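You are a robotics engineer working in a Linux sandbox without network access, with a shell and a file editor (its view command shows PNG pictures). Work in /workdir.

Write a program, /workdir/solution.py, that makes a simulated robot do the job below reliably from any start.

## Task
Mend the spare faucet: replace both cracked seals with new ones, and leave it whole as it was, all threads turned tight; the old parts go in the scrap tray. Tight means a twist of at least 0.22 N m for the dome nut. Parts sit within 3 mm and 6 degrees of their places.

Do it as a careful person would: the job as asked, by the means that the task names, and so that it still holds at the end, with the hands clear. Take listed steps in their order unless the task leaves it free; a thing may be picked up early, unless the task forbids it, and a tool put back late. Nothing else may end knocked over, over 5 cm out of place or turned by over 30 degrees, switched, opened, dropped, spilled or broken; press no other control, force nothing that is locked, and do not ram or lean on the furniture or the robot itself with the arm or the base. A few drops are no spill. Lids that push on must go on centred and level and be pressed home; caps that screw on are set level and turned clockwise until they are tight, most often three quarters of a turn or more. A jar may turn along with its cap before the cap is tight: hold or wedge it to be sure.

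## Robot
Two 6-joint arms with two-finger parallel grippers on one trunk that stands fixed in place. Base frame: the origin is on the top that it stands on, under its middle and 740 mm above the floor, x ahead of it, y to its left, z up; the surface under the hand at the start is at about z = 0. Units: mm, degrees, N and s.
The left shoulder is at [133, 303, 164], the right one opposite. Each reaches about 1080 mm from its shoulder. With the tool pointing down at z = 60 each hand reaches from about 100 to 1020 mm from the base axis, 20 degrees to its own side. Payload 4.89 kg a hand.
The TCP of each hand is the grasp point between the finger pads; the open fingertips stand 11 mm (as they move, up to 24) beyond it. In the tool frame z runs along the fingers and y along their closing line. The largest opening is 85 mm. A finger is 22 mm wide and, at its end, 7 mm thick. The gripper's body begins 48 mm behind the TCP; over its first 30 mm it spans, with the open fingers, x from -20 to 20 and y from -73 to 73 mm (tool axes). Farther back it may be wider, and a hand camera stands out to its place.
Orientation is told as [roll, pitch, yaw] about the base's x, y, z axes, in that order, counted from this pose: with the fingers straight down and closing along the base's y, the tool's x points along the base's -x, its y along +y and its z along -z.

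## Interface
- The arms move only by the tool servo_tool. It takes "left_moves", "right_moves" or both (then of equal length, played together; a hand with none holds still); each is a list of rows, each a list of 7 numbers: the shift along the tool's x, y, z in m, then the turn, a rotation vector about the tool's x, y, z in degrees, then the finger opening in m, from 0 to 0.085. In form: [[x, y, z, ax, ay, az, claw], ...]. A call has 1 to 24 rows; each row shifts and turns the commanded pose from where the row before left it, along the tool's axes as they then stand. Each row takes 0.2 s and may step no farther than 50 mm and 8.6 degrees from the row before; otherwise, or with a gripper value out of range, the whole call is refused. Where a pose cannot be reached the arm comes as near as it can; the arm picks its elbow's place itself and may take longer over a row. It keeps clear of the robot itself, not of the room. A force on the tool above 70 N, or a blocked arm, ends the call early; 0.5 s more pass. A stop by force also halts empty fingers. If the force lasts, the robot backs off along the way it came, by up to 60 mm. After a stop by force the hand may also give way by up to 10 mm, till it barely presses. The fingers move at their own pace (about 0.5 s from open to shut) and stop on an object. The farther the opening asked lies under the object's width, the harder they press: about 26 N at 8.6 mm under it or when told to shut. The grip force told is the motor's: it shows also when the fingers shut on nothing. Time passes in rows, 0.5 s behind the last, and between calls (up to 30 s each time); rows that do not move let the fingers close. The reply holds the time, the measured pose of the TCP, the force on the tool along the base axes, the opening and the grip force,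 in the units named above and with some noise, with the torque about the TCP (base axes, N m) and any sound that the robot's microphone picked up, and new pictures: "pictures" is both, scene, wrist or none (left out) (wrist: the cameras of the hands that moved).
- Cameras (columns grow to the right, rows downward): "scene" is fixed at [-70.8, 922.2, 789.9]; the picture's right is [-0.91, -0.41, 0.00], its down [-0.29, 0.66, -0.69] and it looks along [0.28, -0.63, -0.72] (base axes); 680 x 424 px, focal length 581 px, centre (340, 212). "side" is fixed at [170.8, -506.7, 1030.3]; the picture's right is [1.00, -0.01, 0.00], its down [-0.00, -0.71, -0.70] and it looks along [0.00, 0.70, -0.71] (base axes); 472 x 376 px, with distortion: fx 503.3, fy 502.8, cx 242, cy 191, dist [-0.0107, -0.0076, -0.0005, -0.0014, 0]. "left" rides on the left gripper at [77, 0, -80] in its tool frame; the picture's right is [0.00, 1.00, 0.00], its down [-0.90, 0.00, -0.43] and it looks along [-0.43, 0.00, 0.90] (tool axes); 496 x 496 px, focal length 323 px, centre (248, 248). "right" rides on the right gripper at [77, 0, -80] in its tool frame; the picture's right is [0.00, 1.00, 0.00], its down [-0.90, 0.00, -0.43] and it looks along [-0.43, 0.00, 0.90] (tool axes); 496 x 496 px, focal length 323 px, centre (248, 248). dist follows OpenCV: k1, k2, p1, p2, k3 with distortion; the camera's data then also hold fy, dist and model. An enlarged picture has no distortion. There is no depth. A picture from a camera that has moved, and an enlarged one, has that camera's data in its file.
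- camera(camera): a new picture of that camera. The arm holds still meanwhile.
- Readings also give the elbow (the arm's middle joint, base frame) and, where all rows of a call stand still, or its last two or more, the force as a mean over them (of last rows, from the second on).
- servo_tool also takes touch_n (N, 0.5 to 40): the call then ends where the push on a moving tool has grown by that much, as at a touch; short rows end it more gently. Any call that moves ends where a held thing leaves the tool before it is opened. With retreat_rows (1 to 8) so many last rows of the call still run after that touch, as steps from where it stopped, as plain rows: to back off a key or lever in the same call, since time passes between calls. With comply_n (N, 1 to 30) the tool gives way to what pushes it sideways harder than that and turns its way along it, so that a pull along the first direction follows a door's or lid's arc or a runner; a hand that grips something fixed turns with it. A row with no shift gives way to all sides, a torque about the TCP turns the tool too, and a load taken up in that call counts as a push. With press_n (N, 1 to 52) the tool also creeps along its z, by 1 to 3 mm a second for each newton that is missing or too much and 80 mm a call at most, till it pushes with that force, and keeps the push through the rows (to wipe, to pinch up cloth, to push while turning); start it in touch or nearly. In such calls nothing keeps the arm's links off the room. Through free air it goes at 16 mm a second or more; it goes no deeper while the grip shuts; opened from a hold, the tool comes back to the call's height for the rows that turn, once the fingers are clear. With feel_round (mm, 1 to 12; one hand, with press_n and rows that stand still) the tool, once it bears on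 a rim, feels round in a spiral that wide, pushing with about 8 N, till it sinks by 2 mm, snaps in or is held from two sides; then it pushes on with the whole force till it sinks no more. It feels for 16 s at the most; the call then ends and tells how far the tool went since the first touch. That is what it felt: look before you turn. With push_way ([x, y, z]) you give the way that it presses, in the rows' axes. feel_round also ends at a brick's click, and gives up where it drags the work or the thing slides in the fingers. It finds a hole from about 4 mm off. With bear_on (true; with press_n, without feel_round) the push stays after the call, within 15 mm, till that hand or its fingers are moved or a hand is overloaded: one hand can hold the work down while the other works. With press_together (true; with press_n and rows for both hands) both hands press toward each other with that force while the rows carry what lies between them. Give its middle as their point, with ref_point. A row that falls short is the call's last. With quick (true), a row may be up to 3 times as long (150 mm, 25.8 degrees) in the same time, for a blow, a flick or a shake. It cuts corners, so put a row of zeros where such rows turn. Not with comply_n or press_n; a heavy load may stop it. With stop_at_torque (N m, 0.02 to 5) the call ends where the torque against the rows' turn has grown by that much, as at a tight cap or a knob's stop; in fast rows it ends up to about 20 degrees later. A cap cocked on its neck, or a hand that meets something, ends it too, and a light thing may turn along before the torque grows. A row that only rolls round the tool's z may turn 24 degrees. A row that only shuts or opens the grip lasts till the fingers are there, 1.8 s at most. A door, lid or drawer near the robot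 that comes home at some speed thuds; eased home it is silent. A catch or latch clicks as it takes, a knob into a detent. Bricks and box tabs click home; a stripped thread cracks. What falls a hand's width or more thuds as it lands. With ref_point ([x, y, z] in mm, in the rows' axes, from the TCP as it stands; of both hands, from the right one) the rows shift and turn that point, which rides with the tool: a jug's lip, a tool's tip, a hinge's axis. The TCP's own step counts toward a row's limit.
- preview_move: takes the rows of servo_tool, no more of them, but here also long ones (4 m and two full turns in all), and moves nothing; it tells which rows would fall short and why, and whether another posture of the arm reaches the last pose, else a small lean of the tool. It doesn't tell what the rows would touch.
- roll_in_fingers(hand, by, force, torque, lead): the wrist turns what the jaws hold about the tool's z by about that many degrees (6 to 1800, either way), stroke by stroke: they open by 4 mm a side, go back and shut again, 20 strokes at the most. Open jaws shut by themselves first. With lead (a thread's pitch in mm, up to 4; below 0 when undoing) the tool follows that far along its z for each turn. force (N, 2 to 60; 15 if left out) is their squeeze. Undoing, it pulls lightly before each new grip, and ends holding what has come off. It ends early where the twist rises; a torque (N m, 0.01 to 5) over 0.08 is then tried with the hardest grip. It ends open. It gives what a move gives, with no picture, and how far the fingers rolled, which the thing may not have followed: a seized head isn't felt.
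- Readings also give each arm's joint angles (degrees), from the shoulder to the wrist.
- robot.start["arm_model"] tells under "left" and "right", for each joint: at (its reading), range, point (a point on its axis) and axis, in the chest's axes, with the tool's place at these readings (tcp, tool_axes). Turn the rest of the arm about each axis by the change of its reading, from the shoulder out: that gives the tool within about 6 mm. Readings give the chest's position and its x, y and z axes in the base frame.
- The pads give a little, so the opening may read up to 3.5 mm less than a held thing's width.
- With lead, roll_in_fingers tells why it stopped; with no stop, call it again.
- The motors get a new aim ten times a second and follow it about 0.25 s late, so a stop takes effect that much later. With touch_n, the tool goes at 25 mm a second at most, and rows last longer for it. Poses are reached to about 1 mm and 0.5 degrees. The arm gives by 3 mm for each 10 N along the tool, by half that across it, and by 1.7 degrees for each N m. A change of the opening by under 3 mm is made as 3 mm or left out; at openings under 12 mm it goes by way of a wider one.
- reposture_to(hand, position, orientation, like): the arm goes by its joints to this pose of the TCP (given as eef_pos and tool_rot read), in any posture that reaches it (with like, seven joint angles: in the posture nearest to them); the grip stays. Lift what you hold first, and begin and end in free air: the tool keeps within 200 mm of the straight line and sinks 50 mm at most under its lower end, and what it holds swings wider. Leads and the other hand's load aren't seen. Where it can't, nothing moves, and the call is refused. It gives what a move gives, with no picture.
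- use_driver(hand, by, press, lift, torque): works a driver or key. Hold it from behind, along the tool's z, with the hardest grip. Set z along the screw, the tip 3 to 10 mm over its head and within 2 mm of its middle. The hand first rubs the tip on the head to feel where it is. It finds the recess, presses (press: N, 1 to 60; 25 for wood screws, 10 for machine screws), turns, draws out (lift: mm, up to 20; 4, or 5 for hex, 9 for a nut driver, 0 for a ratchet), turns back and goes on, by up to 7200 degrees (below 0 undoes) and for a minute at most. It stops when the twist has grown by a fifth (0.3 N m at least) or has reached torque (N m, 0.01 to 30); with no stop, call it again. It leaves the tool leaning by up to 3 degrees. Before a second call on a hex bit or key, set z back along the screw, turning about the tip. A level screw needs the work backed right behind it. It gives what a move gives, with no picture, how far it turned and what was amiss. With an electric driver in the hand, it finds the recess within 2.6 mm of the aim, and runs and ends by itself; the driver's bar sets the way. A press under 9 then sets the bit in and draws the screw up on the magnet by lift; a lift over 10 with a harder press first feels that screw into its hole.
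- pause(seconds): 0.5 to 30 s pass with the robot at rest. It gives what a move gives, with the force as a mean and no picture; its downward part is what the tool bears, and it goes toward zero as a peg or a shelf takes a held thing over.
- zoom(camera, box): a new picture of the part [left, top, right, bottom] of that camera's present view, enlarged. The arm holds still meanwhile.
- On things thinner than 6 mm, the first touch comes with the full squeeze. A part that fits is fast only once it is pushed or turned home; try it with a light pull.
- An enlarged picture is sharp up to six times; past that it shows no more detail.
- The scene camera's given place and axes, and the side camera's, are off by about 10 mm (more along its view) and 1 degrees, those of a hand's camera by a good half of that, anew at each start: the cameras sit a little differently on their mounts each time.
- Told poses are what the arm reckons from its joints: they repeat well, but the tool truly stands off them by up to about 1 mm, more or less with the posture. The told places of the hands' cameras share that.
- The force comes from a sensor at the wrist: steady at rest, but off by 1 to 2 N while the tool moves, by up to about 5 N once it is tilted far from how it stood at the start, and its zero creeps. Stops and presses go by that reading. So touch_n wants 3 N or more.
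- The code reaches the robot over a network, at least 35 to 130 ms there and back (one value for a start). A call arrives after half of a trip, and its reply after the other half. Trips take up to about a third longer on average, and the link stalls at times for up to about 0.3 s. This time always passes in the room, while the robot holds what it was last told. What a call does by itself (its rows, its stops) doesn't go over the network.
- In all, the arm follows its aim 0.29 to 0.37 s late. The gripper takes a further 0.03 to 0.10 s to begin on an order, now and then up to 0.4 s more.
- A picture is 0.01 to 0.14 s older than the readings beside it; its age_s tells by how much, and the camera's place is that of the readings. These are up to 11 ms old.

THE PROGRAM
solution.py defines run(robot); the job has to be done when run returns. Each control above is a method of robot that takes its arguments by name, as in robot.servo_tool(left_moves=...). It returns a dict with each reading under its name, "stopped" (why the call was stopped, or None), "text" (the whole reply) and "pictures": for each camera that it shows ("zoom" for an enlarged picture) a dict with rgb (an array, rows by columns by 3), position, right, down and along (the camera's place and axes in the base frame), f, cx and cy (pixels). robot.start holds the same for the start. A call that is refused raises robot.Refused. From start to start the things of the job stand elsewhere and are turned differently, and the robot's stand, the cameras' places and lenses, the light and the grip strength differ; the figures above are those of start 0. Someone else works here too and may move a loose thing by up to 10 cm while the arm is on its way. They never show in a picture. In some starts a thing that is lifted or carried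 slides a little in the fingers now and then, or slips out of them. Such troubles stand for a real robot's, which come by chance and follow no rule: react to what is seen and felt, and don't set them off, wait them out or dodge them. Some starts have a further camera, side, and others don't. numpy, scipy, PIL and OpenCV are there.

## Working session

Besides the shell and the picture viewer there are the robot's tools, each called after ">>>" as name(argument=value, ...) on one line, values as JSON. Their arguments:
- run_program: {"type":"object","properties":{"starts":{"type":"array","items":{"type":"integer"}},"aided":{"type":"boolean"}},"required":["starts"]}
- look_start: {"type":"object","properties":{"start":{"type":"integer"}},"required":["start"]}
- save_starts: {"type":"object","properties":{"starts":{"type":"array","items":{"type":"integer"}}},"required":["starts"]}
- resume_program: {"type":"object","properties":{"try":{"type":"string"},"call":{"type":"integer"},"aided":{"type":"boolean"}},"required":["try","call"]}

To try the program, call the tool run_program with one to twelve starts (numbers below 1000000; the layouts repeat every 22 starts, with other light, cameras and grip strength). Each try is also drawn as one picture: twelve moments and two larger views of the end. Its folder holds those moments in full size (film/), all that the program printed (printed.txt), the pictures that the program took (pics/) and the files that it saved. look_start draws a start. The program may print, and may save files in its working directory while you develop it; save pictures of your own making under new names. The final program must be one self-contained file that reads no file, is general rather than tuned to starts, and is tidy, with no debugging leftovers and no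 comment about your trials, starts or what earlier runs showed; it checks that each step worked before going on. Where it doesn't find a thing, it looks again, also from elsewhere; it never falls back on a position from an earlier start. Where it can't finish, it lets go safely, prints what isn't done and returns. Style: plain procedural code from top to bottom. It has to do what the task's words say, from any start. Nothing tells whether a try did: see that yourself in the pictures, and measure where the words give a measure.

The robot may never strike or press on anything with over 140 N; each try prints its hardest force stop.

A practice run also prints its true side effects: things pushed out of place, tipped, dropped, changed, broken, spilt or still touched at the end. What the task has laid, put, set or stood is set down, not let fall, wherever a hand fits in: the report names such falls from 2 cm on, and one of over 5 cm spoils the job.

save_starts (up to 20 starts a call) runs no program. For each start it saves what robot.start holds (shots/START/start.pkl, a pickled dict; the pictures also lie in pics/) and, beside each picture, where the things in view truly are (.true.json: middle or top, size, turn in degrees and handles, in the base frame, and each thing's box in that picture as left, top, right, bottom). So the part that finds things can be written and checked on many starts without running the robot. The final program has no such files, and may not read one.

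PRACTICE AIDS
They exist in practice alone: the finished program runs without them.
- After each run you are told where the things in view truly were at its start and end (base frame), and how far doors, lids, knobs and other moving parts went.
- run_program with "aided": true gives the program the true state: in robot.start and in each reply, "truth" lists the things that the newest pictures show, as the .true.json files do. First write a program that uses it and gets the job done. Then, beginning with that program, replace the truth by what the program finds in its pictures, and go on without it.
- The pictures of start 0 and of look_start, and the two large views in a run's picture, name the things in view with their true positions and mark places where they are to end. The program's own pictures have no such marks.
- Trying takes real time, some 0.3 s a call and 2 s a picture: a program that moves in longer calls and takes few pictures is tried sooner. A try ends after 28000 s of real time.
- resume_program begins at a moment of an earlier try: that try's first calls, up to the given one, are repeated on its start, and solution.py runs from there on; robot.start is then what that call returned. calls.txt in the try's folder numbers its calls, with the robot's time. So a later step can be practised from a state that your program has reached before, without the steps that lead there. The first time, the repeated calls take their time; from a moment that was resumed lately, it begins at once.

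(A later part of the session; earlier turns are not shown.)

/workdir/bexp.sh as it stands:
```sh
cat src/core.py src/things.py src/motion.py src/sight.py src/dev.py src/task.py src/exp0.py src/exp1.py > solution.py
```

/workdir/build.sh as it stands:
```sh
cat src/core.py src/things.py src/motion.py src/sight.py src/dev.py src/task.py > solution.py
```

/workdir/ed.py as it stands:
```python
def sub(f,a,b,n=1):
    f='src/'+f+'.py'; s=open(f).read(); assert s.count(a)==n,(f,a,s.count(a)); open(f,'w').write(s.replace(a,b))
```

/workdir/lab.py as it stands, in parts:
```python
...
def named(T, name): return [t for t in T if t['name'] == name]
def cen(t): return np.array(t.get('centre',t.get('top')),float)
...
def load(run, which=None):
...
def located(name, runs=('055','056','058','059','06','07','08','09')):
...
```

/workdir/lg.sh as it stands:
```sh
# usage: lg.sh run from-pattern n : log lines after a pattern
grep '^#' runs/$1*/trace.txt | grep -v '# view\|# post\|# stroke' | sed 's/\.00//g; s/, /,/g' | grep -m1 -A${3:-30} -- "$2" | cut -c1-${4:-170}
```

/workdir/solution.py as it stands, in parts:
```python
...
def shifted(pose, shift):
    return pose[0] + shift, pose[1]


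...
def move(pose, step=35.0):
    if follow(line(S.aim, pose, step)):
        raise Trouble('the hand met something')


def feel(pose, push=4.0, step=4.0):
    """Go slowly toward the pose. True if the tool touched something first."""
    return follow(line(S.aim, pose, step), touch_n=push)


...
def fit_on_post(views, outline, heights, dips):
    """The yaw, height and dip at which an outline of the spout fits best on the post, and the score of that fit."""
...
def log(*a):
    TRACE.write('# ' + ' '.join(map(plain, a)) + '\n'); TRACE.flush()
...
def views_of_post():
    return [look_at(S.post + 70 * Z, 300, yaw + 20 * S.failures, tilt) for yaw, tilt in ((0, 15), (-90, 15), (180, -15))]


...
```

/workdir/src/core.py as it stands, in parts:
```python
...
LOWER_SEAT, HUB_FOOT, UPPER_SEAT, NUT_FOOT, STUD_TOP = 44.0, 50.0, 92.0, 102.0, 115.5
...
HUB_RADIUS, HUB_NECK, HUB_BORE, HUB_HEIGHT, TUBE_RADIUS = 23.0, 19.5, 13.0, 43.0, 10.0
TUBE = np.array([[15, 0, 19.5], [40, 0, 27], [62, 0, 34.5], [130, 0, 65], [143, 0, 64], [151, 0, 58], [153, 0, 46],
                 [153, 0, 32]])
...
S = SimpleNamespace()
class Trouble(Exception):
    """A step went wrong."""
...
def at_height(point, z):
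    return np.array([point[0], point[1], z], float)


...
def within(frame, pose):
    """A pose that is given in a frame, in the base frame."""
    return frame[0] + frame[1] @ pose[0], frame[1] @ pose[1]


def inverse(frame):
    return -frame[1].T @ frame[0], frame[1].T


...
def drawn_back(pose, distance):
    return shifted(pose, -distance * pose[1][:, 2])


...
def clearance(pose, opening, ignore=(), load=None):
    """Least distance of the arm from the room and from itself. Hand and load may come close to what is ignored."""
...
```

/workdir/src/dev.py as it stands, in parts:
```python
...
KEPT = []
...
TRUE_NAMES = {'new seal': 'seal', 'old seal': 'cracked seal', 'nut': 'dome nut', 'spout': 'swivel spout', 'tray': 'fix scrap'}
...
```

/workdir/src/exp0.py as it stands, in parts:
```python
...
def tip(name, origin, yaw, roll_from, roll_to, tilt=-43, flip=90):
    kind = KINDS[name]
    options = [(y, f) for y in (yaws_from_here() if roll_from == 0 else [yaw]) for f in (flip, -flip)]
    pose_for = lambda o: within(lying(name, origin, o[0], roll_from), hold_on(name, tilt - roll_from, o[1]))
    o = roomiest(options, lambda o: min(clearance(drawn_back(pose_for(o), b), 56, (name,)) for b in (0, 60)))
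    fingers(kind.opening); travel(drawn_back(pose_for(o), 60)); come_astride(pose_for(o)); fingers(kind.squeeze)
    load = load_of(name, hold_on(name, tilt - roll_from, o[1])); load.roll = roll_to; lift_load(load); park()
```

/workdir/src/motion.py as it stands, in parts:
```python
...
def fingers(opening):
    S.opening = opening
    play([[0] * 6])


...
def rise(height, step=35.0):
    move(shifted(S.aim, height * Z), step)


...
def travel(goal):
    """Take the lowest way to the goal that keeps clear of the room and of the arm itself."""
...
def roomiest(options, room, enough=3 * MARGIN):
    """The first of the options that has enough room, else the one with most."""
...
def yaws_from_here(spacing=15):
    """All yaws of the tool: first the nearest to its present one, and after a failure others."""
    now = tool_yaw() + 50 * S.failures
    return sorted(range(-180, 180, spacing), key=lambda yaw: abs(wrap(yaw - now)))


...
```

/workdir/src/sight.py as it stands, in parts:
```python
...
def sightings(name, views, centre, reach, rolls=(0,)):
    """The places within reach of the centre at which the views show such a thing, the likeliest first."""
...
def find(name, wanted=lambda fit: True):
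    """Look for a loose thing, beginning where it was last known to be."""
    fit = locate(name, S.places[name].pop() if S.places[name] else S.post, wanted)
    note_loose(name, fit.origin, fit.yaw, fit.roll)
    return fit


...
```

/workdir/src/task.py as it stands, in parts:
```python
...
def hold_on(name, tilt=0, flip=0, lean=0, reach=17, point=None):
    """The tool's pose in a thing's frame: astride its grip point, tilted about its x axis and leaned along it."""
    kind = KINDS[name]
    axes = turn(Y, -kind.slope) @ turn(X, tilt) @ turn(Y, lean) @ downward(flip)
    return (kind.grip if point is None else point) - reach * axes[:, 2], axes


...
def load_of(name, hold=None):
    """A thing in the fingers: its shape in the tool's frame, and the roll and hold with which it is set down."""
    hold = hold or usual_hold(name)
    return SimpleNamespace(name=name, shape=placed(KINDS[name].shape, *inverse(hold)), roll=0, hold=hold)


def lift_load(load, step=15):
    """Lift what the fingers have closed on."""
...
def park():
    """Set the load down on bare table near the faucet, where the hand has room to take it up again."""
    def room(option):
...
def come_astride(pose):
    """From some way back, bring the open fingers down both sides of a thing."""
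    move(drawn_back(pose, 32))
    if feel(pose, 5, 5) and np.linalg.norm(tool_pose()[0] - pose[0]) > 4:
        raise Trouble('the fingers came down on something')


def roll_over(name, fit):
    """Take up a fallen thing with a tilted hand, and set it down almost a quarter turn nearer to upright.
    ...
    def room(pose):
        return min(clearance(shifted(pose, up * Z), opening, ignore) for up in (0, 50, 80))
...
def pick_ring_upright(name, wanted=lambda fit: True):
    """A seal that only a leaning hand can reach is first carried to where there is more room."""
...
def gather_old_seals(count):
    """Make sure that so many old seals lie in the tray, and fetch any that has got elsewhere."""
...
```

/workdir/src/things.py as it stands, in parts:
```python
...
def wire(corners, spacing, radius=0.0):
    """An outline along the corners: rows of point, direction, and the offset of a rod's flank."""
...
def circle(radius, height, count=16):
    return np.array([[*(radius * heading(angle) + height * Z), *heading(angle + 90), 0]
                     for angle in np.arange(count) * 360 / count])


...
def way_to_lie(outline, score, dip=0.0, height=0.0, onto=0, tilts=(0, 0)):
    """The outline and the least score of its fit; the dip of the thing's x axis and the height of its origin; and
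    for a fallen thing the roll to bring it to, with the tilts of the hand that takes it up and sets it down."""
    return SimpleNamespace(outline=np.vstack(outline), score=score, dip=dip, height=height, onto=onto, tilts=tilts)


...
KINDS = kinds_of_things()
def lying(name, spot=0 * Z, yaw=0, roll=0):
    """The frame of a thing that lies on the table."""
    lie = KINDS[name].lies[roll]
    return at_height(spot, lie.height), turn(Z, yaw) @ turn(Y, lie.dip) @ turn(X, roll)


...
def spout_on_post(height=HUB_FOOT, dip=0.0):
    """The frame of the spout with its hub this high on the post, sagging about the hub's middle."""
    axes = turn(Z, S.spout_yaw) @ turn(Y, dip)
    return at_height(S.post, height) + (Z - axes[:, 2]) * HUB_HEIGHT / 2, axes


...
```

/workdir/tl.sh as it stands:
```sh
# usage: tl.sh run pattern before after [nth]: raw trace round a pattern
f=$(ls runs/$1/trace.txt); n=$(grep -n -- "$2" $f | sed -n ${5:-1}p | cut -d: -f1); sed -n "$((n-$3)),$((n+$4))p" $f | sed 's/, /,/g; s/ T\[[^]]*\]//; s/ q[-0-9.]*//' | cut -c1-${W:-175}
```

```bash
cd /workdir && cat > e1.py <<'EOF'
from ed import sub
sub('things',"""    tube, neck = wire(TUBE[1:5], 14, TUBE_RADIUS), circle(HUB_NECK, HUB_HEIGHT)
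""","""    tube, neck = wire(TUBE[1:5], 14, TUBE_RADIUS), circle(HUB_NECK, HUB_HEIGHT)
    streaks = [wire(TUBE[1:5], 14, offset) for offset in (1.5, 6.5)]
""")
sub('things',"way_to_lie([tube, neck, circle(HUB_BORE, HUB_HEIGHT)], 0.4, 13, 5.2)","way_to_lie([tube, *streaks, neck, circle(HUB_BORE, HUB_HEIGHT)], 0.35, 13, 5.2)")
sub('task','''        come_astride(within(frame, hold))
        fingers(0)
''','''        come_astride(within(frame, hold))
        for opening in (18, 30, 18, 27, 0):
            fingers(opening)
''')
EOF
python3 e1.py; cat > t7.py <<'EOF'
from lab import *
base=KINDS['spout'].lies[94].outline; streaks=[wire(TUBE[1:5],14,r) for r in (6.5,1.5)]
variants={'now':base,'3':np.vstack([base,*streaks])}
for l in KINDS['spout'].lies.values(): l.score=0.1
for run,idx in located('spout',('057','058','059','06')):
    K,V=load(run,idx); T=named(K[idx[-1]]['truth'],'swivel spout'); S.mount_error=K[idx[-1]]['mount']
    if not T or (T[0].get('tilt',0)<16 and idx[0]%3): continue
    S.room={k:S.room[k] for k in ('faucet','post','mast')}; S.post=at_height(S.room['post'][0],0)
    print(run[5:],T[0]['yaw'],T[0].get('tilt'),end=' ')
    for k,o in variants.items():
        KINDS['spout'].lies[94].outline=KINDS['spout'].lies[-94].outline=o
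        for roll in ((0,94,-94) if k=='now' else (94,-94)):
            f=sightings('spout',[V[i] for i in idx[-2:]],at_height(cen(T[0]),0),90,(roll,)); print(k,roll,f and '%d %.2f'%(f[0].yaw,f[0].score),end=' | ')
    print()
EOF
timeout 570 python3 t7.py
```

```text
060_start0 -30.0 94 now 0 127 0.35 | now 94 333 0.34 | now -94 121 0.21 | 3 94 329 0.45 | 3 -94 285 0.30 | 
061_start0 -30.0 94 now 0 127 0.36 | now 94 333 0.34 | now -94 121 0.20 | 3 94 329 0.45 | 3 -94 285 0.30 | 
061_start0 0.0 13 now 0 0 0.64 | now 94 197 0.21 | now -94 351 0.23 | 3 94 22 0.30 | 3 -94 346 0.29 | 
068_start110 -90.0 12 now 0 271 0.67 | now 94 94 0.25 | now -94 253 0.24 | 3 94 288 0.31 | 3 -94 255 0.35 | 
068_start110 -90.0 12 now 0 271 0.71 | now 94 94 0.27 | now -94 251 0.27 | 3 94 288 0.33 | 3 -94 255 0.37 | 
068_start117 59.0 13 now 0 59 0.59 | now 94 272 0.20 | now -94 48 0.22 | 3 94 82 0.26 | 3 -94 48 0.30 | 
068_start117 59.0 13 now 0 60 0.63 | now 94 75 0.21 | now -94 48 0.25 | 3 94 82 0.28 | 3 -94 48 0.33 | 
068_start118 -1.0 13 now 0 0 0.55 | now 94 5 0.22 | now -94 351 0.17 | 3 94 19 0.26 | 3 -94 343 0.27 | 
068_start118 -1.0 13 now 0 0 0.54 | now 94 5 0.22 | now -94 178 0.17 | 3 94 20 0.26 | 3 -94 343 0.27 | 
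068_start119 -30.0 13 now 0 330 0.65 | now 94 350 0.17 | now -94 323 0.21 | 3 94 350 0.27 | 3 -94 312 0.27 | 
068_start119 98.0 94 now 0 80 0.27 | now 94 97 0.32 | now -94 277 0.19 | 3 94 97 0.31 | 3 -94 52 0.20 | 
068_start119 98.0 94 now 0 75 0.36 | now 94 98 0.35 | now -94 258 0.21 | 3 94 98 0.40 | 3 -94 60 0.25 | 
068_start119 22.0 94 now 0 353 0.29 | now 94 22 0.40 | now -94 335 0.17 | 3 94 22 0.40 | 3 -94 337 0.25 | 
068_start119 50.0 12 now 0 51 0.51 | now 94 64 0.19 | now -94 42 0.20 | 3 94 65 0.23 | 3 -94 31 0.25 | 
068_start120 -30.0 13 now 0 330 0.68 | now 94 348 0.18 | now -94 322 0.22 | 3 94 349 0.26 | 3 -94 315 0.30 | 
068_start121 0.0 13 now 0 0 0.52 | now 94 10 0.15 | now -94 346 0.15 | 3 94 202 0.21 | 3 -94 342 0.21 | 
068_start121 0.0 13 now 0 0 0.51 | now 94 5 0.15 | now -94 347 0.15 | 3 94 20 0.21 | 3 -94 341 0.22 | 
068_start122 0.0 13 now 0 1 0.49 | now 94 7 0.16 | now -94 346 0.15 | 3 94 18 0.21 | 3 -94 344 0.21 | 
068_start123 -99.0 94 now 0 107 0.33 | now 94 82 0.21 | now -94 261 0.42 | 3 94 304 0.27 | 3 -94 260 0.46 | 
068_start123 -99.0 94 now 0 280 0.29 | now 94 278 0.19 | now -94 260 0.38 | 3 94 302 0.26 | 3 -94 260 0.42 | 
068_start123 27.0 12 now 0 27 0.55 | now 94 51 0.20 | now -94 16 0.21 | 3 94 51 0.29 | 3 -94 14 0.30 | 
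```

```bash
cd /workdir && cat > e1.py <<'EOF'
from ed import sub
sub('things',"""    tube, neck = wire(TUBE[1:5], 14, TUBE_RADIUS), circle(HUB_NECK, HUB_HEIGHT)
    streaks = [wire(TUBE[1:5], 14, offset) for offset in (1.5, 6.5)]
""","""    tube = np.vstack([wire(TUBE[1:5], 14, offset) for offset in (1.5, 6.5, TUBE_RADIUS)])
    neck = circle(HUB_NECK, HUB_HEIGHT)
""")
sub('things',"[tube, *streaks, neck, circle(HUB_BORE, HUB_HEIGHT)], 0.35,","[tube, neck, circle(HUB_BORE, HUB_HEIGHT)], 0.38,")
sub('things',"way_to_lie(flank, 0.29,","way_to_lie(flank, 0.3,",2)
sub('task','''        upright = KINDS['spout'].lies[0]
        fit = fit_on_post(views_of_post(), upright.outline, range(50, 115, 3), range(2, 25, 4))
        if fit.score < upright.score:
''','''        fit = fit_on_post(views_of_post(), KINDS['spout'].lies[0].outline, range(50, 115, 3), range(2, 25, 4))
        if fit.score < 0.33:
''')
sub('task','''    move(over)
    if feel(shifted(over, -19''','''    move(over)
    log('held', named(S.robot.camera(camera='left').get('truth', []), 'swivel spout'))  # DEV
    if feel(shifted(over, -19''')
EOF
python3 e1.py; sh build.sh; python3 -c "import ast;ast.parse(open('solution.py').read())"
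```

```text
(no output)
```

>>> run_program(starts=[124,125,126,127,128,129,130,131], aided=true)

```text
start 124: the program ran to its end; ended at 796 s after 484 calls; force stops 0; side effects: none; picture: runs/069_start124/film.png
truly, at the start (base frame, mm): seal middle [212.0, 191.0, 5.0], turned -64.0 degrees; swivel spout middle [226.0, 455.0, 89.0], turned -114.0 degrees; seal middle [346.0, 91.0, 5.0], turned 82.0 degrees; dome nut middle [255.0, 520.0, 115.0], turned -90.0 degrees; cracked seal middle [255.0, 520.0, 97.0], turned -90.0 degrees; fix scrap top [347.0, 335.0, 4.0], turned -90.0 degrees; leaflet middle [552.0, 302.0, 133.0], turned -84.0 degrees; scrap tray middle [347.0, 335.0, 11.0], turned -90.0 degrees; spares block middle [250.0, 45.0, 10.0], turned -90.0 degrees; vent cap middle [315.0, -175.0, 8.0], turned -90.0 degrees
truly, at the end (base frame, mm): seal middle [255.0, 520.0, 49.0], turned -93.0 degrees; swivel spout middle [226.0, 455.0, 89.0], turned -115.0 degrees; seal middle [256.0, 520.0, 97.0], turned 28.0 degrees; dome nut middle [255.0, 520.0, 115.0], turned -76.0 degrees; cracked seal middle [354.0, 357.0, 9.0], turned -75.0 degrees; cracked seal middle [354.0, 310.0, 9.0], turned -42.0 degrees; fix scrap top [347.0, 335.0, 4.0], turned -90.0 degrees; scrap tray middle [347.0, 335.0, 11.0], turned -90.0 degrees; leaflet middle [552.0, 302.0, 133.0], turned -84.0 degrees; spares block middle [250.0, 45.0, 10.0], turned -90.0 degrees; seedling pot middle [313.0, -335.0, 24.0], turned -90.0 degrees; seedling pot middle [313.0, -255.0, 24.0], turned -90.0 degrees; pot deck middle [435.0, -325.0, 13.0], turned -90.0 degrees; seedling pot middle [240.0, -375.0, 24.0], turned -90.0 degrees; seedling pot middle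 [240.0, -295.0, 24.0], turned -90.0 degrees; leaflet middle [629.0, -500.0, 133.0], turned -90.0 degrees
The faucet is mended.

start 125: the program ran to its end; ended at 887 s after 517 calls; force stops 0; side effects: none; picture: runs/069_start125/film.png
truly, at the start (base frame, mm): seal middle [347.0, 113.0, 5.0], turned -28.0 degrees; swivel spout middle [226.0, 455.0, 89.0], turned -114.0 degrees; seal middle [103.0, 179.0, 5.0], turned -150.0 degrees; dome nut middle [255.0, 520.0, 115.0], turned -90.0 degrees; cracked seal middle [255.0, 520.0, 97.0], turned -90.0 degrees; fix scrap top [164.0, 304.0, 4.0], turned -179.0 degrees; leaflet middle [587.0, 252.0, 133.0], turned -99.0 degrees; spares block middle [250.0, 45.0, 10.0], turned -90.0 degrees
truly, at the end (base frame, mm): seal middle [255.0, 519.0, 49.0], turned -57.0 degrees; swivel spout middle [226.0, 455.0, 89.0], turned -115.0 degrees; seal middle [256.0, 520.0, 97.0], turned 154.0 degrees; dome nut middle [255.0, 520.0, 115.0], turned -136.0 degrees; cracked seal middle [139.0, 300.0, 9.0], turned -76.0 degrees; cracked seal middle [186.0, 302.0, 9.0], turned -15.0 degrees; fix scrap top [164.0, 304.0, 4.0], turned -179.0 degrees; scrap tray middle [164.0, 304.0, 11.0], turned -179.0 degrees; spares block middle [250.0, 45.0, 10.0], turned -90.0 degrees; leaflet middle [587.0, 252.0, 133.0], turned -99.0 degrees; seedling pot middle [313.0, -335.0, 24.0], turned -90.0 degrees; seedling pot middle [313.0, -255.0, 24.0], turned -90.0 degrees; pot deck middle [435.0, -325.0, 13.0], turned -90.0 degrees; seedling pot middle [240.0, -375.0, 24.0], turned -90.0 degrees; seedling pot middle [240.0, -295.0, 24.0], turned -90.0 degrees; leaflet middle [629.0, -500.0, 133.0], turned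 -90.0 degrees
The faucet is mended.

start 126: the program ran to its end; ended at 880 s after 517 calls; force stops 0; side effects: none; picture: runs/069_start126/film.png
truly, at the start (base frame, mm): seal middle [323.0, 191.0, 5.0], turned 120.0 degrees; swivel spout middle [226.0, 455.0, 89.0], turned -114.0 degrees; seal middle [162.0, 50.0, 5.0], turned 6.0 degrees; dome nut middle [255.0, 520.0, 115.0], turned -90.0 degrees; fix scrap top [181.0, 221.0, 4.0], turned 165.0 degrees; leaflet middle [550.0, 307.0, 133.0], turned -77.0 degrees; spares block middle [250.0, 45.0, 10.0], turned -90.0 degrees
truly, at the end (base frame, mm): seal middle [256.0, 520.0, 97.0], turned 49.0 degrees; swivel spout middle [226.0, 455.0, 89.0], turned -115.0 degrees; seal middle [255.0, 519.0, 49.0], turned -22.0 degrees; dome nut middle [255.0, 520.0, 115.0], turned -119.0 degrees; cracked seal middle [157.0, 222.0, 9.0], turned -150.0 degrees; cracked seal middle [205.0, 208.0, 9.0], turned -30.0 degrees; fix scrap top [181.0, 220.0, 4.0], turned 165.0 degrees; scrap tray middle [181.0, 220.0, 11.0], turned 165.0 degrees; spares block middle [250.0, 45.0, 10.0], turned -90.0 degrees; leaflet middle [550.0, 307.0, 133.0], turned -77.0 degrees; seedling pot middle [313.0, -335.0, 24.0], turned -90.0 degrees; seedling pot middle [313.0, -255.0, 24.0], turned -90.0 degrees; pot deck middle [435.0, -325.0, 13.0], turned -90.0 degrees; seedling pot middle [240.0, -375.0, 24.0], turned -90.0 degrees; seedling pot middle [240.0, -295.0, 24.0], turned -90.0 degrees; leaflet middle [629.0, -500.0, 133.0], turned -90.0 degrees
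The faucet is mended.

start 127: the program ran to its end; ended at 846 s after 464 calls; force stops 0; side effects: none; picture: runs/069_start127/film.png
truly, at the start (base frame, mm): seal middle [140.0, 133.0, 5.0], turned 69.0 degrees; swivel spout middle [226.0, 555.0, 89.0], turned -114.0 degrees; seal middle [390.0, 116.0, 5.0], turned 90.0 degrees; dome nut middle [255.0, 620.0, 115.0], turned -90.0 degrees; cracked seal middle [255.0, 620.0, 97.0], turned -90.0 degrees; fix scrap top [229.0, 354.0, 4.0], turned -56.0 degrees; vent cap middle [315.0, -75.0, 8.0], turned -90.0 degrees; seedling pot middle [313.0, -155.0, 24.0], turned -90.0 degrees; seedling pot middle [240.0, -115.0, 24.0], turned -90.0 degrees; spares block middle [250.0, 145.0, 10.0], turned -90.0 degrees; seedling pot middle [240.0, -195.0, 24.0], turned -90.0 degrees; seedling pot middle [313.0, -235.0, 24.0], turned -90.0 degrees; pot deck middle [435.0, -225.0, 13.0], turned -90.0 degrees
truly, at the end (base frame, mm): seal middle [256.0, 620.0, 97.0], turned 47.0 degrees; swivel spout middle [227.0, 554.0, 89.0], turned -113.0 degrees; seal middle [255.0, 619.0, 49.0], turned 82.0 degrees; dome nut middle [255.0, 620.0, 115.0], turned -175.0 degrees; cracked seal middle [219.0, 376.0, 9.0], turned -123.0 degrees; cracked seal middle [247.0, 336.0, 9.0], turned -125.0 degrees; fix scrap top [229.0, 354.0, 4.0], turned -56.0 degrees; scrap tray middle [229.0, 354.0, 11.0], turned -56.0 degrees; spares block middle [250.0, 145.0, 10.0], turned -90.0 degrees; leaflet middle [564.0, 327.0, 133.0], turned -94.0 degrees; leaflet middle [630.0, -400.0, 133.0], turned -90.0 degrees; vent cap middle [315.0, -75.0, 8.0], turned -90.0 degrees; seedling pot middle [313.0, -235.0,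 24.0], turned -90.0 degrees; propagator trough middle [270.0, -440.0, 30.0], turned -90.0 degrees; seedling pot middle [240.0, -275.0, 24.0], turned -90.0 degrees; seedling pot middle [240.0, -115.0, 24.0], turned -90.0 degrees
The faucet is mended.

start 128: the program ran to its end; ended at 810 s after 466 calls; force stops 0; side effects: none; picture: runs/069_start128/film.png
truly, at the start (base frame, mm): seal middle [340.0, 251.0, 5.0], turned -21.0 degrees; swivel spout middle [226.0, 555.0, 89.0], turned -114.0 degrees; seal middle [104.0, 144.0, 5.0], turned 166.0 degrees; dome nut middle [255.0, 620.0, 115.0], turned -90.0 degrees; cracked seal middle [255.0, 620.0, 97.0], turned -90.0 degrees; fix scrap top [199.0, 324.0, 4.0], turned 41.0 degrees; leaflet middle [572.0, 332.0, 133.0], turned -102.0 degrees; vent cap middle [315.0, -75.0, 8.0], turned -90.0 degrees; spares block middle [250.0, 145.0, 10.0], turned -90.0 degrees; seedling pot middle [240.0, -115.0, 24.0], turned -90.0 degrees; seedling pot middle [313.0, -155.0, 24.0], turned -90.0 degrees
truly, at the end (base frame, mm): seal middle [255.0, 619.0, 49.0], turned -43.0 degrees; swivel spout middle [227.0, 554.0, 89.0], turned -114.0 degrees; dome nut middle [255.0, 620.0, 115.0], turned 37.0 degrees; cracked seal middle [185.0, 309.0, 9.0], turned -81.0 degrees; cracked seal middle [219.0, 338.0, 9.0], turned -67.0 degrees; fix scrap top [199.0, 324.0, 4.0], turned 41.0 degrees; scrap tray middle [199.0, 324.0, 11.0], turned 41.0 degrees; spares block middle [250.0, 145.0, 10.0], turned -90.0 degrees; leaflet middle [572.0, 332.0, 133.0], turned -102.0 degrees; vent cap middle [315.0, -75.0, 8.0], turned -90.0 degrees; leaflet middle [630.0, -400.0, 133.0], turned -90.0 degrees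; seedling pot middle [240.0, -115.0, 24.0], turned -90.0 degrees; seedling pot middle [313.0, -235.0, 24.0], turned -90.0 degrees; propagator trough middle [270.0, -440.0, 30.0], turned -90.0 degrees; seedling pot middle [240.0, -275.0, 24.0], turned -90.0 degrees; pot deck middle [435.0, -225.0, 13.0], turned -90.0 degrees
The faucet is mended.

start 129: the program ran to its end; ended at 994 s after 538 calls; force stops 0; side effects: none; picture: runs/069_start129/film.png
truly, at the start (base frame, mm): seal middle [207.0, 427.0, 5.0], turned 160.0 degrees; swivel spout middle [226.0, 555.0, 89.0], turned -114.0 degrees; seal middle [259.0, 300.0, 5.0], turned 120.0 degrees; dome nut middle [255.0, 620.0, 115.0], turned -90.0 degrees; cracked seal middle [255.0, 620.0, 97.0], turned -90.0 degrees; fix scrap top [141.0, 181.0, 4.0], turned 89.0 degrees; vent cap middle [315.0, -75.0, 8.0], turned -90.0 degrees; seedling pot middle [313.0, -155.0, 24.0], turned -90.0 degrees
truly, at the end (base frame, mm): seal middle [255.0, 620.0, 49.0], turned 27.0 degrees; swivel spout middle [227.0, 555.0, 89.0], turned -114.0 degrees; dome nut middle [255.0, 620.0, 115.0], turned 160.0 degrees; cracked seal middle [147.0, 202.0, 9.0], turned -74.0 degrees; cracked seal middle [147.0, 155.0, 9.0], turned -61.0 degrees; fix scrap top [141.0, 180.0, 4.0], turned 89.0 degrees; scrap tray middle [141.0, 180.0, 11.0], turned 89.0 degrees; spares block middle [250.0, 145.0, 10.0], turned -90.0 degrees; seedling pot middle [240.0, -115.0, 24.0], turned -90.0 degrees; vent cap middle [315.0, -75.0, 8.0], turned -90.0 degrees; seedling pot middle [313.0, -155.0, 24.0], turned -90.0 degrees; seedling pot middle [240.0, -195.0, 24.0], turned -90.0 degrees; leaflet middle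 [630.0, -400.0, 133.0], turned -90.0 degrees; seedling pot middle [313.0, -235.0, 24.0], turned -90.0 degrees; propagator trough middle [270.0, -440.0, 30.0], turned -90.0 degrees; seedling pot middle [240.0, -275.0, 24.0], turned -90.0 degrees
The faucet is mended.

start 130: the program ran to its end; ended at 913 s after 560 calls; force stops 0; side effects: none; picture: runs/069_start130/film.png
truly, at the start (base frame, mm): seal middle [365.0, 87.0, 5.0], turned -174.0 degrees; swivel spout middle [226.0, 455.0, 89.0], turned -114.0 degrees; seal middle [167.0, 227.0, 5.0], turned 115.0 degrees; dome nut middle [255.0, 520.0, 115.0], turned -90.0 degrees; cracked seal middle [255.0, 520.0, 97.0], turned -90.0 degrees; fix scrap top [288.0, 204.0, 4.0], turned -23.0 degrees; leaflet middle [572.0, 330.0, 133.0], turned -84.0 degrees; spares block middle [250.0, 45.0, 10.0], turned -90.0 degrees; scrap tray middle [288.0, 204.0, 11.0], turned -23.0 degrees; vent cap middle [315.0, -175.0, 8.0], turned -90.0 degrees
truly, at the end (base frame, mm): seal middle [256.0, 520.0, 97.0], turned 110.0 degrees; swivel spout middle [225.0, 456.0, 89.0], turned -116.0 degrees; dome nut middle [255.0, 520.0, 115.0], turned -62.0 degrees; cracked seal middle [266.0, 207.0, 9.0], turned -74.0 degrees; cracked seal middle [307.0, 190.0, 9.0], turned -21.0 degrees; fix scrap top [288.0, 204.0, 4.0], turned -23.0 degrees; scrap tray middle [288.0, 204.0, 11.0], turned -23.0 degrees; spares block middle [250.0, 45.0, 10.0], turned -90.0 degrees; leaflet middle [572.0, 330.0, 133.0], turned -84.0 degrees; seedling pot middle [313.0, -335.0, 24.0], turned -90.0 degrees; seedling pot middle [313.0, -255.0, 24.0], turned -90.0 degrees; pot deck middle [435.0, -325.0, 13.0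], turned -90.0 degrees; seedling pot middle [240.0, -375.0, 24.0], turned -90.0 degrees; seedling pot middle [240.0, -295.0, 24.0], turned -90.0 degrees; leaflet middle [629.0, -500.0, 133.0], turned -90.0 degrees; vent cap middle [315.0, -175.0, 8.0], turned -90.0 degrees
The faucet is mended.

start 131: the program ran to its end; ended at 982 s after 550 calls; force stops 0; side effects: none; picture: runs/069_start131/film.png
truly, at the start (base frame, mm): seal middle [97.0, 91.0, 5.0], turned 124.0 degrees; swivel spout middle [226.0, 455.0, 89.0], turned -114.0 degrees; seal middle [214.0, -73.0, 5.0], turned 0.0 degrees; dome nut middle [255.0, 520.0, 115.0], turned -90.0 degrees; fix scrap top [226.0, 246.0, 4.0], turned -151.0 degrees; leaflet middle [455.0, 307.0, 133.0], turned -93.0 degrees
truly, at the end (base frame, mm): seal middle [255.0, 520.0, 49.0], turned 77.0 degrees; swivel spout middle [226.0, 455.0, 89.0], turned -115.0 degrees; seal middle [256.0, 520.0, 97.0], turned -61.0 degrees; dome nut middle [255.0, 520.0, 115.0], turned -158.0 degrees; cracked seal middle [206.0, 230.0, 9.0], turned -105.0 degrees; cracked seal middle [249.0, 253.0, 9.0], turned -37.0 degrees; fix scrap top [226.0, 246.0, 4.0], turned -151.0 degrees; scrap tray middle [226.0, 246.0, 11.0], turned -151.0 degrees; leaflet middle [455.0, 307.0, 133.0], turned -93.0 degrees; spares block middle [250.0, 45.0, 10.0], turned -90.0 degrees; seedling pot middle [313.0, -335.0, 24.0], turned -90.0 degrees; seedling pot middle [313.0, -255.0, 24.0], turned -90.0 degrees; pot deck middle [435.0, -325.0, 13.0], turned -90.0 degrees; seedling pot middle [240.0, -375.0, 24.0], turned -90.0 degrees; seedling pot middle [240.0, -295.0, 24.0], turned -90.0 degrees; leaflet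 middle [629.0, -500.0, 133.0], turned -90.0 degrees
Trying to put the dome nut on: the nut slipped out of the fingers
The faucet is mended.
```

```bash
cd /workdir && for r in runs/069*; do echo "$r: $(grep -A40 '^# held' $r/trace.txt | grep '^# held\|^# probe\|^# slid' | sed 's/# held.*centre: \(\[[^]]*\]\).*yaw: \([-0-9.]*\).*tilt: \([0-9]*\).*/\1 yaw \2 tilt \3/; s/# held.*/held?/; s/\.00//g; s/# probe//; s/, /,/g' | head -7 | tr '\n' ' ')"; done; for r in runs/069*; do echo "$(grep '^# tighten\|^#   then' $r/trace.txt | sed 's/# tighten \([TF]\)[a-z]* \([-0-9.]*\).*/\1 \2/; s/#   then \[\([-0-9.]*\),.*/(\1)/' | tr '\n' ' ')"; done; grep -ho "| [a-zA-Z][^|]*" runs/069*/trace.txt | sed 's/[0-9.]\+/N/g' | sort | uniq -c | sort -rn | head; grep '^# held' runs/069_start124/trace.txt
```

```text
runs/069_start124: [305,470,161] yaw -46 tilt 2  [3.04,-3.39]  [3.47,-2.76] # slid to 0.60 
runs/069_start125: [305,470,161] yaw -46 tilt 2  [3.32,-2.69]  [3.82,-2.40] # slid to 0 
runs/069_start126: [306,470,160] yaw -45 tilt 2  [2.96,-3.61]  [3.96,-2.34] # slid to 12.30  [0.35,-0.21]  [-0.07,-0.28] # slid to 5 
runs/069_start127: [260,548,162] yaw -87 tilt 2  [3.83,-2.57]  [2.73,-3.68] # slid to -0.50 
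runs/069_start128: [259,548,160] yaw -88 tilt 2  [3.49,-2.93]  [2.82,-3.69] # slid to 0 # slid to 1.40 
runs/069_start129: [259,548,161] yaw -87 tilt 2  [2.41,-4.18]  [2.13,-4.44] # slid to 39.70  [3,-2.80]  [3.79,-2.40] # slid to -1.30 
runs/069_start130: [306,470,161] yaw -45 tilt 2  [3.32,-2.76]  [3.32,-3.04] # slid to 0.40 # slid to 2.30 
runs/069_start131: [295,460,161] yaw -57 tilt 2  [3.47,-2.72]  [2.55,-3.66] # slid to 10.87  [0.22,-0.42]  [0.42,-0.25] # slid to -0.13 
F 0.20 (0.13) F 0.04 (0.10) F -0.01 (0.04) T 9.37 (0.05) T 58.10 (0.10) T 58.60 (0.31) 
F 0.28 (0.16) F -0.11 (0.09) F 0.18 (0.15) T 10.59 (0.03) T 51.31 (0.25) T 45.04 (0.25) 
F 0.13 (-0.01) F 0.33 (0.02) F 0.38 (0.01) T 7.99 (0.21) T 59.49 (0.23) T 29.04 (0.21) 
F -0.00 (0.05) F -0.10 (-0.04) F -0.10 (-0.02) T 37.20 (0.47) T 59.60 (0.36) T 59.50 (0.65) 
F 0.10 (0.01) F 0.00 (0.03) F -0.20 (-0.02) T 37.80 (0.02) T 59.40 (0.13) T 59.10 (0.35) 
F 0.10 (-0.01) F -0.10 (0.04) F 0.00 (0.04) F 0.20 (-0.12) T 48.10 (-0.02) T 33.80 (0.35) T 59.20 (0.34) 
F 0.13 (0.01) F -0.17 (-0.00) F -0.23 (0.05) T 37.04 (0.10) T 59.34 (0.05) T 58.64 (-0.02) 
F 0.24 (-0.02) F 0.28 (-0.05) F 0.07 (-0.04) T 32.82 (-0.26) T 54.44 (-0.26) T 53.96 (-0.14) 
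    503 | head pan, tilt: [N, N]
# held [{name: swivel spout, centre: [305.00, 470.00, 161.00], size: [188.00, 46.00, 78.00], yaw: -46.00, tilt: 2, foot_top_z: [120.00, 202.00]}]
```

```bash
cd /workdir && cat > t9.py <<'EOF'
import pickle,glob,sys,numpy as np
for run in sorted(r for p in sys.argv[1:] for r in glob.glob(f'runs/{p}*')):
    try: K=pickle.load(open(run+'/views.pkl','rb'))
    except Exception: continue
    seen={}
    for k in K:
        for t in k['truth']:
            c=np.array(t.get('centre',t.get('top')))
            if t['name'] in('seal','dome nut','swivel spout','fix scrap','cracked seal') and c[2]<35:
                L=seen.setdefault(t['name'],[])
                if all(np.linalg.norm(c-x[0])>8 for x in L): L.append((c,int(k['time']),t.get('tilt',0)))
    print(run[5:],'; '.join(n[:5]+' '+' '.join('%d,%d@%d%s'%(c[0],c[1],t,'/%d'%tl if tl and tl>15 else '') for c,t,tl in L) for n,L in seen.items() if len(L)>(2 if 'seal' in n else 1)))
EOF
python3 t9.py 056 058 059 068 069; sh lg.sh 069_start131 "== put the dome nut on" 24 | grep -v sight
```

```text
056_start0 swive 510,811@479 425,695@662/94
056_start1 seal 445,573@7 226,7@7 384,846@650
056_start3 
056_start4 crack 219,272@343 446,849@479 230,314@525
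056_start5 seal 99,157@7 58,274@7 158,153@641
056_start6 
058_start1 seal 445,573@7 226,7@7 532,780@640
058_start3 
059_start3 
068_start110 swive 452,707@401 329,163@605
068_start117 swive 454,807@348 295,948@573 424,914@710
068_start118 seal 247,336@7 334,74@7 503,766@764; swive 498,784@400 432,885@620
068_start119 seal 307,328@7 238,283@7 322,773@552 502,768@1160; swive 497,784@413 577,681@700/94 529,848@1013/94 583,770@1057
068_start120 seal 86,200@7 183,-100@7 536,595@632
068_start121 swive 452,805@451 335,907@977
068_start122 seal 175,320@17 31,171@17 157,153@471 532,680@641; dome  429,620@311 418,682@744
068_start123 seal 170,367@7 235,278@7 417,783@463; dome  420,663@255 439,663@338; swive 380,588@338/94 458,875@549
069_start124 
069_start125 seal 347,113@6 103,179@6 386,295@581
069_start126 
069_start127 
069_start128 
069_start129 seal 207,427@7 259,300@7 532,780@474 430,922@669
069_start130 seal 365,87@7 167,227@7 322,772@432
069_start131 dome  418,683@329 484,634@667
# == put the dome nut on 0 630.60
# located nut [418.1,687.2,0.0] 0 0 0.39 [TRUE,[418,683,14],-36,0]
# again nut [-0.7,-4.7,0.0] 0.47 1
# TROUBLE the nut slipped out of the fingers [418.6,687.3,23.7]
# == put the dome nut on 1 654.40
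# stack 103.26
# located nut [483.0,635.1,0.0] 0 0 0.40 [TRUE,[484,634,14],-35,0]
# again nut [0.4,-1.6,0.0] 0.44 1
# nut met the stud at [0.2,0.1,5.3]
# nut top 131.40 [-0.2,-0.3,-0.1]
# nut top 130.30 [-0.2,-0.3,0.0]
# == tighten the dome nut 0 810.50
# swivel -56.67 -112.67 [-8,-24,0] 11.97
# swivelled -112.56 [0.1,-0.8,-1.4]
# tighten False 0.24 [0.3,6.6,-0.3]
#   then [-0.02,-0.10,-0.17]
# tighten False 0.28 [-0.6,1.2,-0.9]
#   then [-0.05,-0.12,-0.17]
# tighten False 0.07 [-2.7,-1.5,0.4]
#   then [-0.04,-0.10,-0.15]
# tighten True 32.82 [-0.2,0.3,-0.9]
```

```bash
cd /workdir && cat > e1.py <<'EOF'
from ed import sub
sub('motion',"raise Trouble(f'the {name} slipped out of the fingers')","raise Trouble(f'the {name} is not in the fingers')")
sub('task',"over = within(spout_on_post(STUD_TOP + 6), S.spout_hold)","over = within(spout_on_post(STUD_TOP + 6, -1.5), S.spout_hold)")
EOF
python3 e1.py; grep "^# ==\|^# park\|^# view 2[0-9]" runs/069_start124/trace.txt | head -24 | tr '\n' ';'; echo; grep -n "" runs/069_start124/calls.txt | sed -n '1,2p;135,160p' | cut -c1-80
```

```text
# == take the right arm aside 0 0.00;# == get the left arm ready 0 3.50;# == look over the table 0 3.50;# == find the scrap tray 0 56.50;# == note where the spout points 0 78.00;# == ease the dome nut 0 93.80;# == swivel the spout aside 0 138.10;# == take the dome nut off 0 167.10;# park nut [428.4, 619.9, 0.0] 30;# == scrap the upper cracked seal 0 283.20;# == take the spout off 0 320.30;# park spout [385.2, 745.0, 0.0] 0;# == scrap the lower cracked seal 0 347.10;# view 20 [383.1, 333.7, 166.7];# view 21 [306.9, 334.4, 165.2];# == fit the lower new seal 0 387.70;# view 22 [248.2, 189.1, 233.9];# view 23 [248.5, 190.8, 150.7];# view 24 [171.9, 190.8, 148.6];# view 25 [213.3, 191.6, 97.2];# ==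 put the spout on 0 427.70;# view 26 [420.0, 745.6, 234.1];# view 27 [481.3, 746.1, 181.4];# view 28 [448.0, 704.6, 179.9];
1:1 3.5 s servo_tool
2:2 4.6 s servo_tool
135:135 233.3 s servo_tool
136:136 234.7 s servo_tool
137:137 235.8 s servo_tool
138:138 237.9 s servo_tool
139:139 238.8 s servo_tool
140:140 239.8 s servo_tool
141:141 241.6 s servo_tool
142:142 242.7 s servo_tool
143:143 243.5 s servo_tool
144:144 244.6 s servo_tool
145:145 246.7 s servo_tool
146:146 248.1 s servo_tool
147:147 249.2 s servo_tool
148:148 251.3 s servo_tool
149:149 252.2 s servo_tool
150:150 253.2 s servo_tool
151:151 255.0 s servo_tool
152:152 256.0 s servo_tool
153:153 258.4 s servo_tool
154:154 259.8 s servo_tool
155:155 260.9 s servo_tool
156:156 263.0 s servo_tool
157:157 263.9 s servo_tool
158:158 265.0 s servo_tool
159:159 266.0 s servo_tool
160:160 267.1 s servo_tool
```

```bash
cd /workdir && cat > src/exp1.py <<'EOF'


def state(name):
    t = [t for k in KEPT[-2:] for t in named(k['truth'], TRUE_NAMES[name]) if t['centre'][2] < 40]
    return t and (t[-1].get('tilt'), t[-1]['yaw'])

def upset(name, to):
    fit = find(name)
    print('[', state(name), fit.roll, round(fit.yaw), end=' ] ')
    if fit.roll == 0:
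        tip(name, fit.origin, fit.yaw, 0, 90)
    elif fit.roll == 90 and to == 180:
        kind = KINDS[name]
        pose_for = lambda f: within(lying(name, fit.origin, fit.yaw, 90), hold_on(name, -35 - 90, f))
        f = roomiest((90, -90), lambda f: min(clearance(drawn_back(pose_for(f), b), 56, (name,)) for b in (0, 60)))
        fingers(kind.opening); travel(drawn_back(pose_for(f), 60)); come_astride(pose_for(f)); fingers(kind.squeeze)
        load = load_of(name, hold_on(name, -35 - 90, f)); load.roll = 180; load.hold = hold_on(name, 40 - 180, f); lift_load(load); park()

def right(name):
    for _ in range(6):
        fit = find(name)
        print(state(name), fit.roll, round(fit.yaw), end=' > ')
        if fit.roll == 0:
            return print('up')
        roll_over(name, fit)
    print('FAILED')

JOB = JOB[:8] + (('tip', lambda: upset('nut', 90)), ('right', lambda: right('nut'))) + 2 * (
    ('tip', lambda: upset('nut', 90)), ('tip', lambda: upset('nut', 180)), ('right', lambda: right('nut')))
EOF
sh bexp.sh
```

```text
(no output)
```

>>> run_program(starts=[124,127], aided=true)

```text
start 124: the program ran to its end; ended at 873 s after 478 calls; force stops 0; side effects: none; picture: runs/070_start124/film.png
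truly, at the start (base frame, mm): seal middle [212.0, 191.0, 5.0], turned -64.0 degrees; swivel spout middle [226.0, 455.0, 89.0], turned -114.0 degrees; seal middle [346.0, 91.0, 5.0], turned 82.0 degrees; dome nut middle [255.0, 520.0, 115.0], turned -90.0 degrees; cracked seal middle [255.0, 520.0, 97.0], turned -90.0 degrees; fix scrap top [347.0, 335.0, 4.0], turned -90.0 degrees; leaflet middle [552.0, 302.0, 133.0], turned -84.0 degrees; scrap tray middle [347.0, 335.0, 11.0], turned -90.0 degrees; spares block middle [250.0, 45.0, 10.0], turned -90.0 degrees; vent cap middle [315.0, -175.0, 8.0], turned -90.0 degrees
truly, at the end (base frame, mm): seal middle [212.0, 191.0, 5.0], turned -64.0 degrees; swivel spout middle [305.0, 468.0, 88.0], turned -46.0 degrees; seal middle [346.0, 91.0, 5.0], turned 82.0 degrees; dome nut middle [399.0, 621.0, 20.0], turned -179.0 degrees; cracked seal middle [256.0, 520.0, 49.0], turned -72.0 degrees; cracked seal middle [255.0, 519.0, 97.0], turned -21.0 degrees; fix scrap top [347.0, 335.0, 4.0], turned -90.0 degrees; scrap tray middle [347.0, 335.0, 11.0], turned -90.0 degrees; leaflet middle [552.0, 302.0, 133.0], turned -84.0 degrees; seedling pot middle [313.0, -335.0, 24.0], turned -90.0 degrees; seedling pot middle [313.0, -255.0, 24.0], turned -90.0 degrees; pot deck middle [435.0, -325.0, 13.0], turned -90.0 degrees; seedling pot middle [240.0, -375.0, 24.0], turned -90.0 degrees; seedling pot middle [240.0, -295.0, 24.0], turned -90.0 degrees; leaflet middle [629.0, -500.0, 133.0], turned -90.0 degrees
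[ (0, -49.0) 0 0 ] (90, 180.0) 90 179 > (0, -154.0) 0 0 > up
[ (0, -154.0) 0 0 ] [ (90, 0.0) 90 179 ] Trying to tip: there is no room for the hand
[ (90, 0.0) 90 179 ] Trying to tip: there is no room for the hand
[ (90, -1.0) 90 178 ] Trying to tip: there is no room for the hand
[ (0, 11.0) 0 0 ] (90, -150.0) 90 210 > (0, -47.0) 0 0 > up
[ (0, -47.0) 0 0 ] [ (90, 180.0) 90 180 ] Trying to tip: there is no room for the hand
[ (90, -180.0) 90 179 ] Trying to tip: there is no room for the hand
[ (90, -180.0) 90 179 ] Trying to tip: there is no room for the hand
[ (90, 180.0) 90 179 ] Trying to tip: there is no room for the hand
[ (90, 180.0) 90 180 ] Trying to tip: there is no room for the hand
Not done: tip; right

start 127: the program ran to its end; ended at 692 s after 346 calls; force stops 0; side effects: none; picture: runs/070_start127/film.png
truly, at the start (base frame, mm): seal middle [140.0, 133.0, 5.0], turned 69.0 degrees; swivel spout middle [226.0, 555.0, 89.0], turned -114.0 degrees; seal middle [390.0, 116.0, 5.0], turned 90.0 degrees; dome nut middle [255.0, 620.0, 115.0], turned -90.0 degrees; cracked seal middle [255.0, 620.0, 97.0], turned -90.0 degrees; fix scrap top [229.0, 354.0, 4.0], turned -56.0 degrees; vent cap middle [315.0, -75.0, 8.0], turned -90.0 degrees; seedling pot middle [313.0, -155.0, 24.0], turned -90.0 degrees; seedling pot middle [240.0, -115.0, 24.0], turned -90.0 degrees; spares block middle [250.0, 145.0, 10.0], turned -90.0 degrees; seedling pot middle [240.0, -195.0, 24.0], turned -90.0 degrees; seedling pot middle [313.0, -235.0, 24.0], turned -90.0 degrees; pot deck middle [435.0, -225.0, 13.0], turned -90.0 degrees
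truly, at the end (base frame, mm): seal middle [140.0, 133.0, 5.0], turned 69.0 degrees; swivel spout middle [259.0, 548.0, 87.0], turned -87.0 degrees; seal middle [390.0, 116.0, 5.0], turned 90.0 degrees; dome nut middle [403.0, 655.0, 20.0], turned 87.0 degrees; cracked seal middle [255.0, 620.0, 49.0], turned -77.0 degrees; cracked seal middle [255.0, 619.0, 98.0], turned -63.0 degrees; fix scrap top [229.0, 354.0, 4.0], turned -56.0 degrees; scrap tray middle [229.0, 354.0, 11.0], turned -56.0 degrees; leaflet middle [564.0, 327.0, 133.0], turned -94.0 degrees; leaflet middle [630.0, -400.0, 133.0], turned -90.0 degrees; seedling pot middle [313.0, -235.0, 24.0], turned -90.0 degrees; propagator trough middle [270.0, -440.0, 30.0], turned -90.0 degrees; seedling pot middle [240.0, -275.0, 24.0], turned -90.0 degrees; pot deck middle [435.0, -225.0, 13.0], turned -90.0 degrees
[ (0, 25.0) 0 0 ] Trying to tip: the nut is not in the fingers
[ (0, 23.0) 0 0 ] (180, 132.0) 180 0 > (90, 61.0) 90 61 > Trying to right: the arm would touch something
(0, -45.0) 0 0 > up
[ (0, -45.0) 0 0 ] [ (88, 89.0) 90 91 ] Trying to tip: there is no room for the hand
[ (88, 88.0) 90 89 ] Trying to tip: there is no room for the hand
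[ (88, 88.0) 90 89 ] Trying to tip: there is no room for the hand
[ (88, 88.0) 90 88 ] Trying to tip: there is no room for the hand
[ (88, 87.0) 90 89 ] Trying to tip: there is no room for the hand
Not done: tip; right; tip; tip; right
```

```bash
cd /workdir && W=150 sh tl.sh 070_start127 "TROUBLE the arm would" 12 8 | grep -v sight
```

```text
349.5 p[371.9,787.3,174.7] r[-0.2,-4.6,-29.9] F[0.2,-0.5,-0.4] w56.4/0.0 e[0.0,0.2,-0.3]  
355.1 p[427.2,746.6,94.7] r[15.4,-23.1,121.5] F[0.6,0.9,-0.9] w56.4/0.1 e[0.3,0.3,0.6]  
356.9 p[440.4,738.6,84.5] r[0.0,-32.9,151.1] F[0.7,1.4,-0.8] w56.4/0.0 e[0.2,0.4,-0.1]  
357.8 p[427.0,745.8,61.7] r[0.1,-32.9,151.0] F[0.9,1.5,-0.4] w56.4/0.1 e[0.1,0.3,0.6]  
360.0 p[411.6,754.0,33.9] r[0.0,-32.9,151.0] F[1.0,1.5,-0.7] w56.4/0.0 e[0.0,0.0,-0.4] {'touch_n': 5} 
361.2 p[411.7,754.0,34.2] r[0.0,-32.9,151.0] F[0.9,1.6,0.2] w39.2/31.8 e[0.1,0.0,-0.1]  
362.7 p[411.5,754.7,84.1] r[0.0,-32.9,151.0] F[0.7,1.3,-1.9] w39.2/32.1 e[-0.1,0.7,-0.2]  
# park nut [385.1,845.2,0.0] -180
369.4 p[398.1,816.1,61.3] r[22.9,14.2,-12.7] F[0.7,1.1,-1.3] w39.2/32.0 e[-0.4,0.3,0.3]  
372.4 p[384.8,836.5,73.1] r[0.0,33.1,-90.0] F[1.0,1.4,-1.9] w39.2/32.0 e[-0.3,0.6,-0.2]  
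373.5 p[384.8,836.6,47.6] r[0.0,33.1,-89.9] F[0.7,1.6,-1.3] w39.2/31.5 e[-0.3,0.7,0.3]  
375.1 p[384.9,836.7,31.2] r[0.0,33.1,-89.9] F[0.5,1.4,-1.9] w39.2/31.8 e[-0.2,0.8,-0.1] {'touch_n': 4} 
# TROUBLE the arm would touch something [384.9,836.7,31.2]
380.7 p[384.9,836.2,150.8] r[0.0,33.1,-89.9] F[0.8,1.4,-2.1] w39.2/31.8 e[-0.2,0.3,0.1] {'touch_n': 25} 
382.9 p[384.9,836.1,185.7] r[0.0,33.1,-89.9] F[0.6,1.5,-1.7] w39.2/31.2 e[-0.2,0.2,0.2] {'touch_n': 25} 
# park nut [480.2,750.0,0.0] -90
388.0 p[489.4,749.8,73.5] r[-0.1,33.0,-0.1] F[0.4,1.2,-1.4] w39.2/32.0 e[-0.1,-0.2,0.2]  
389.2 p[489.3,750.0,47.4] r[-0.1,32.9,0.0] F[0.8,1.0,-1.0] w39.2/31.4 e[-0.2,0.0,0.1]  
390.7 p[489.3,750.1,31.0] r[-0.1,32.9,0.0] F[0.5,0.6,-0.8] w39.2/31.6 e[-0.2,0.1,-0.3] {'touch_n': 4} 
391.9 p[489.6,750.2,30.2] r[-0.1,32.9,0.0] F[0.1,1.1,0.2] w39.2/31.5 e[0.1,0.2,36.9] {'touch_n': 3} stopped in row 3 (left hand): the force on the too
393.3 p[489.8,750.2,29.9] r[0.0,33.2,0.1] F[1.1,1.0,0.1] w39.2/31.4 e[0.3,0.2,21.6] {'touch_n': 9} stopped in row 4 (left hand): the force on the tool
```

```bash
cd /workdir && cat > e1.py <<'EOF'
from ed import sub
sub('task',"    touched = feel(shifted(pose, 8 * Z), 4, 4) or feel(shifted(pose, -30 * Z), 3, 2)\n",
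"    touched = feel(shifted(pose, 8 * Z), 4, 4) or any(feel(shifted(pose, up * Z), 3, 2) for up in (-8, -30))\n")
sub('task',"('check the scrap tray', lambda: gather_old_seals(2)))","('check the scrap tray', lambda: gather_old_seals(2)),\n       ('take the hand away', get_clear))")
EOF
python3 e1.py; python3 - <<'EOF'
s=open('/workdir/src/exp1.py').read()
s=s[:s.index('JOB = JOB')]+'''def edge():
    name = 'new seal'
    pick_ring_upright(name); park()
    fit = find(name); kind = KINDS[name]
    options = [(y, f) for y in yaws_from_here() for f in (90, -90)]
    pose_for = lambda o: within(lying(name, fit.origin, o[0], 0), hold_on(name, -45, o[1], reach=30))
    o = roomiest(options, lambda o: min(clearance(drawn_back(pose_for(o), b), 56, (name,)) for b in (0, 60)), 8)
    fingers(kind.opening); travel(drawn_back(pose_for(o), 60)); move(drawn_back(pose_for(o), 20)); feel(drawn_back(pose_for(o), -15), 3, 2); rise(1.5); fingers(kind.squeeze)
    load = load_of(name, within(inverse(lying(name, fit.origin, o[0], 0)), S.aim)); load.roll = 90; lift_load(load); park()

JOB = JOB[:4] + 3 * (('tip', edge), ('right', lambda: right('new seal')))
'''
open('/workdir/src/exp1.py','w').write(s)
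EOF
sh bexp.sh
```

```text
(no output)
```

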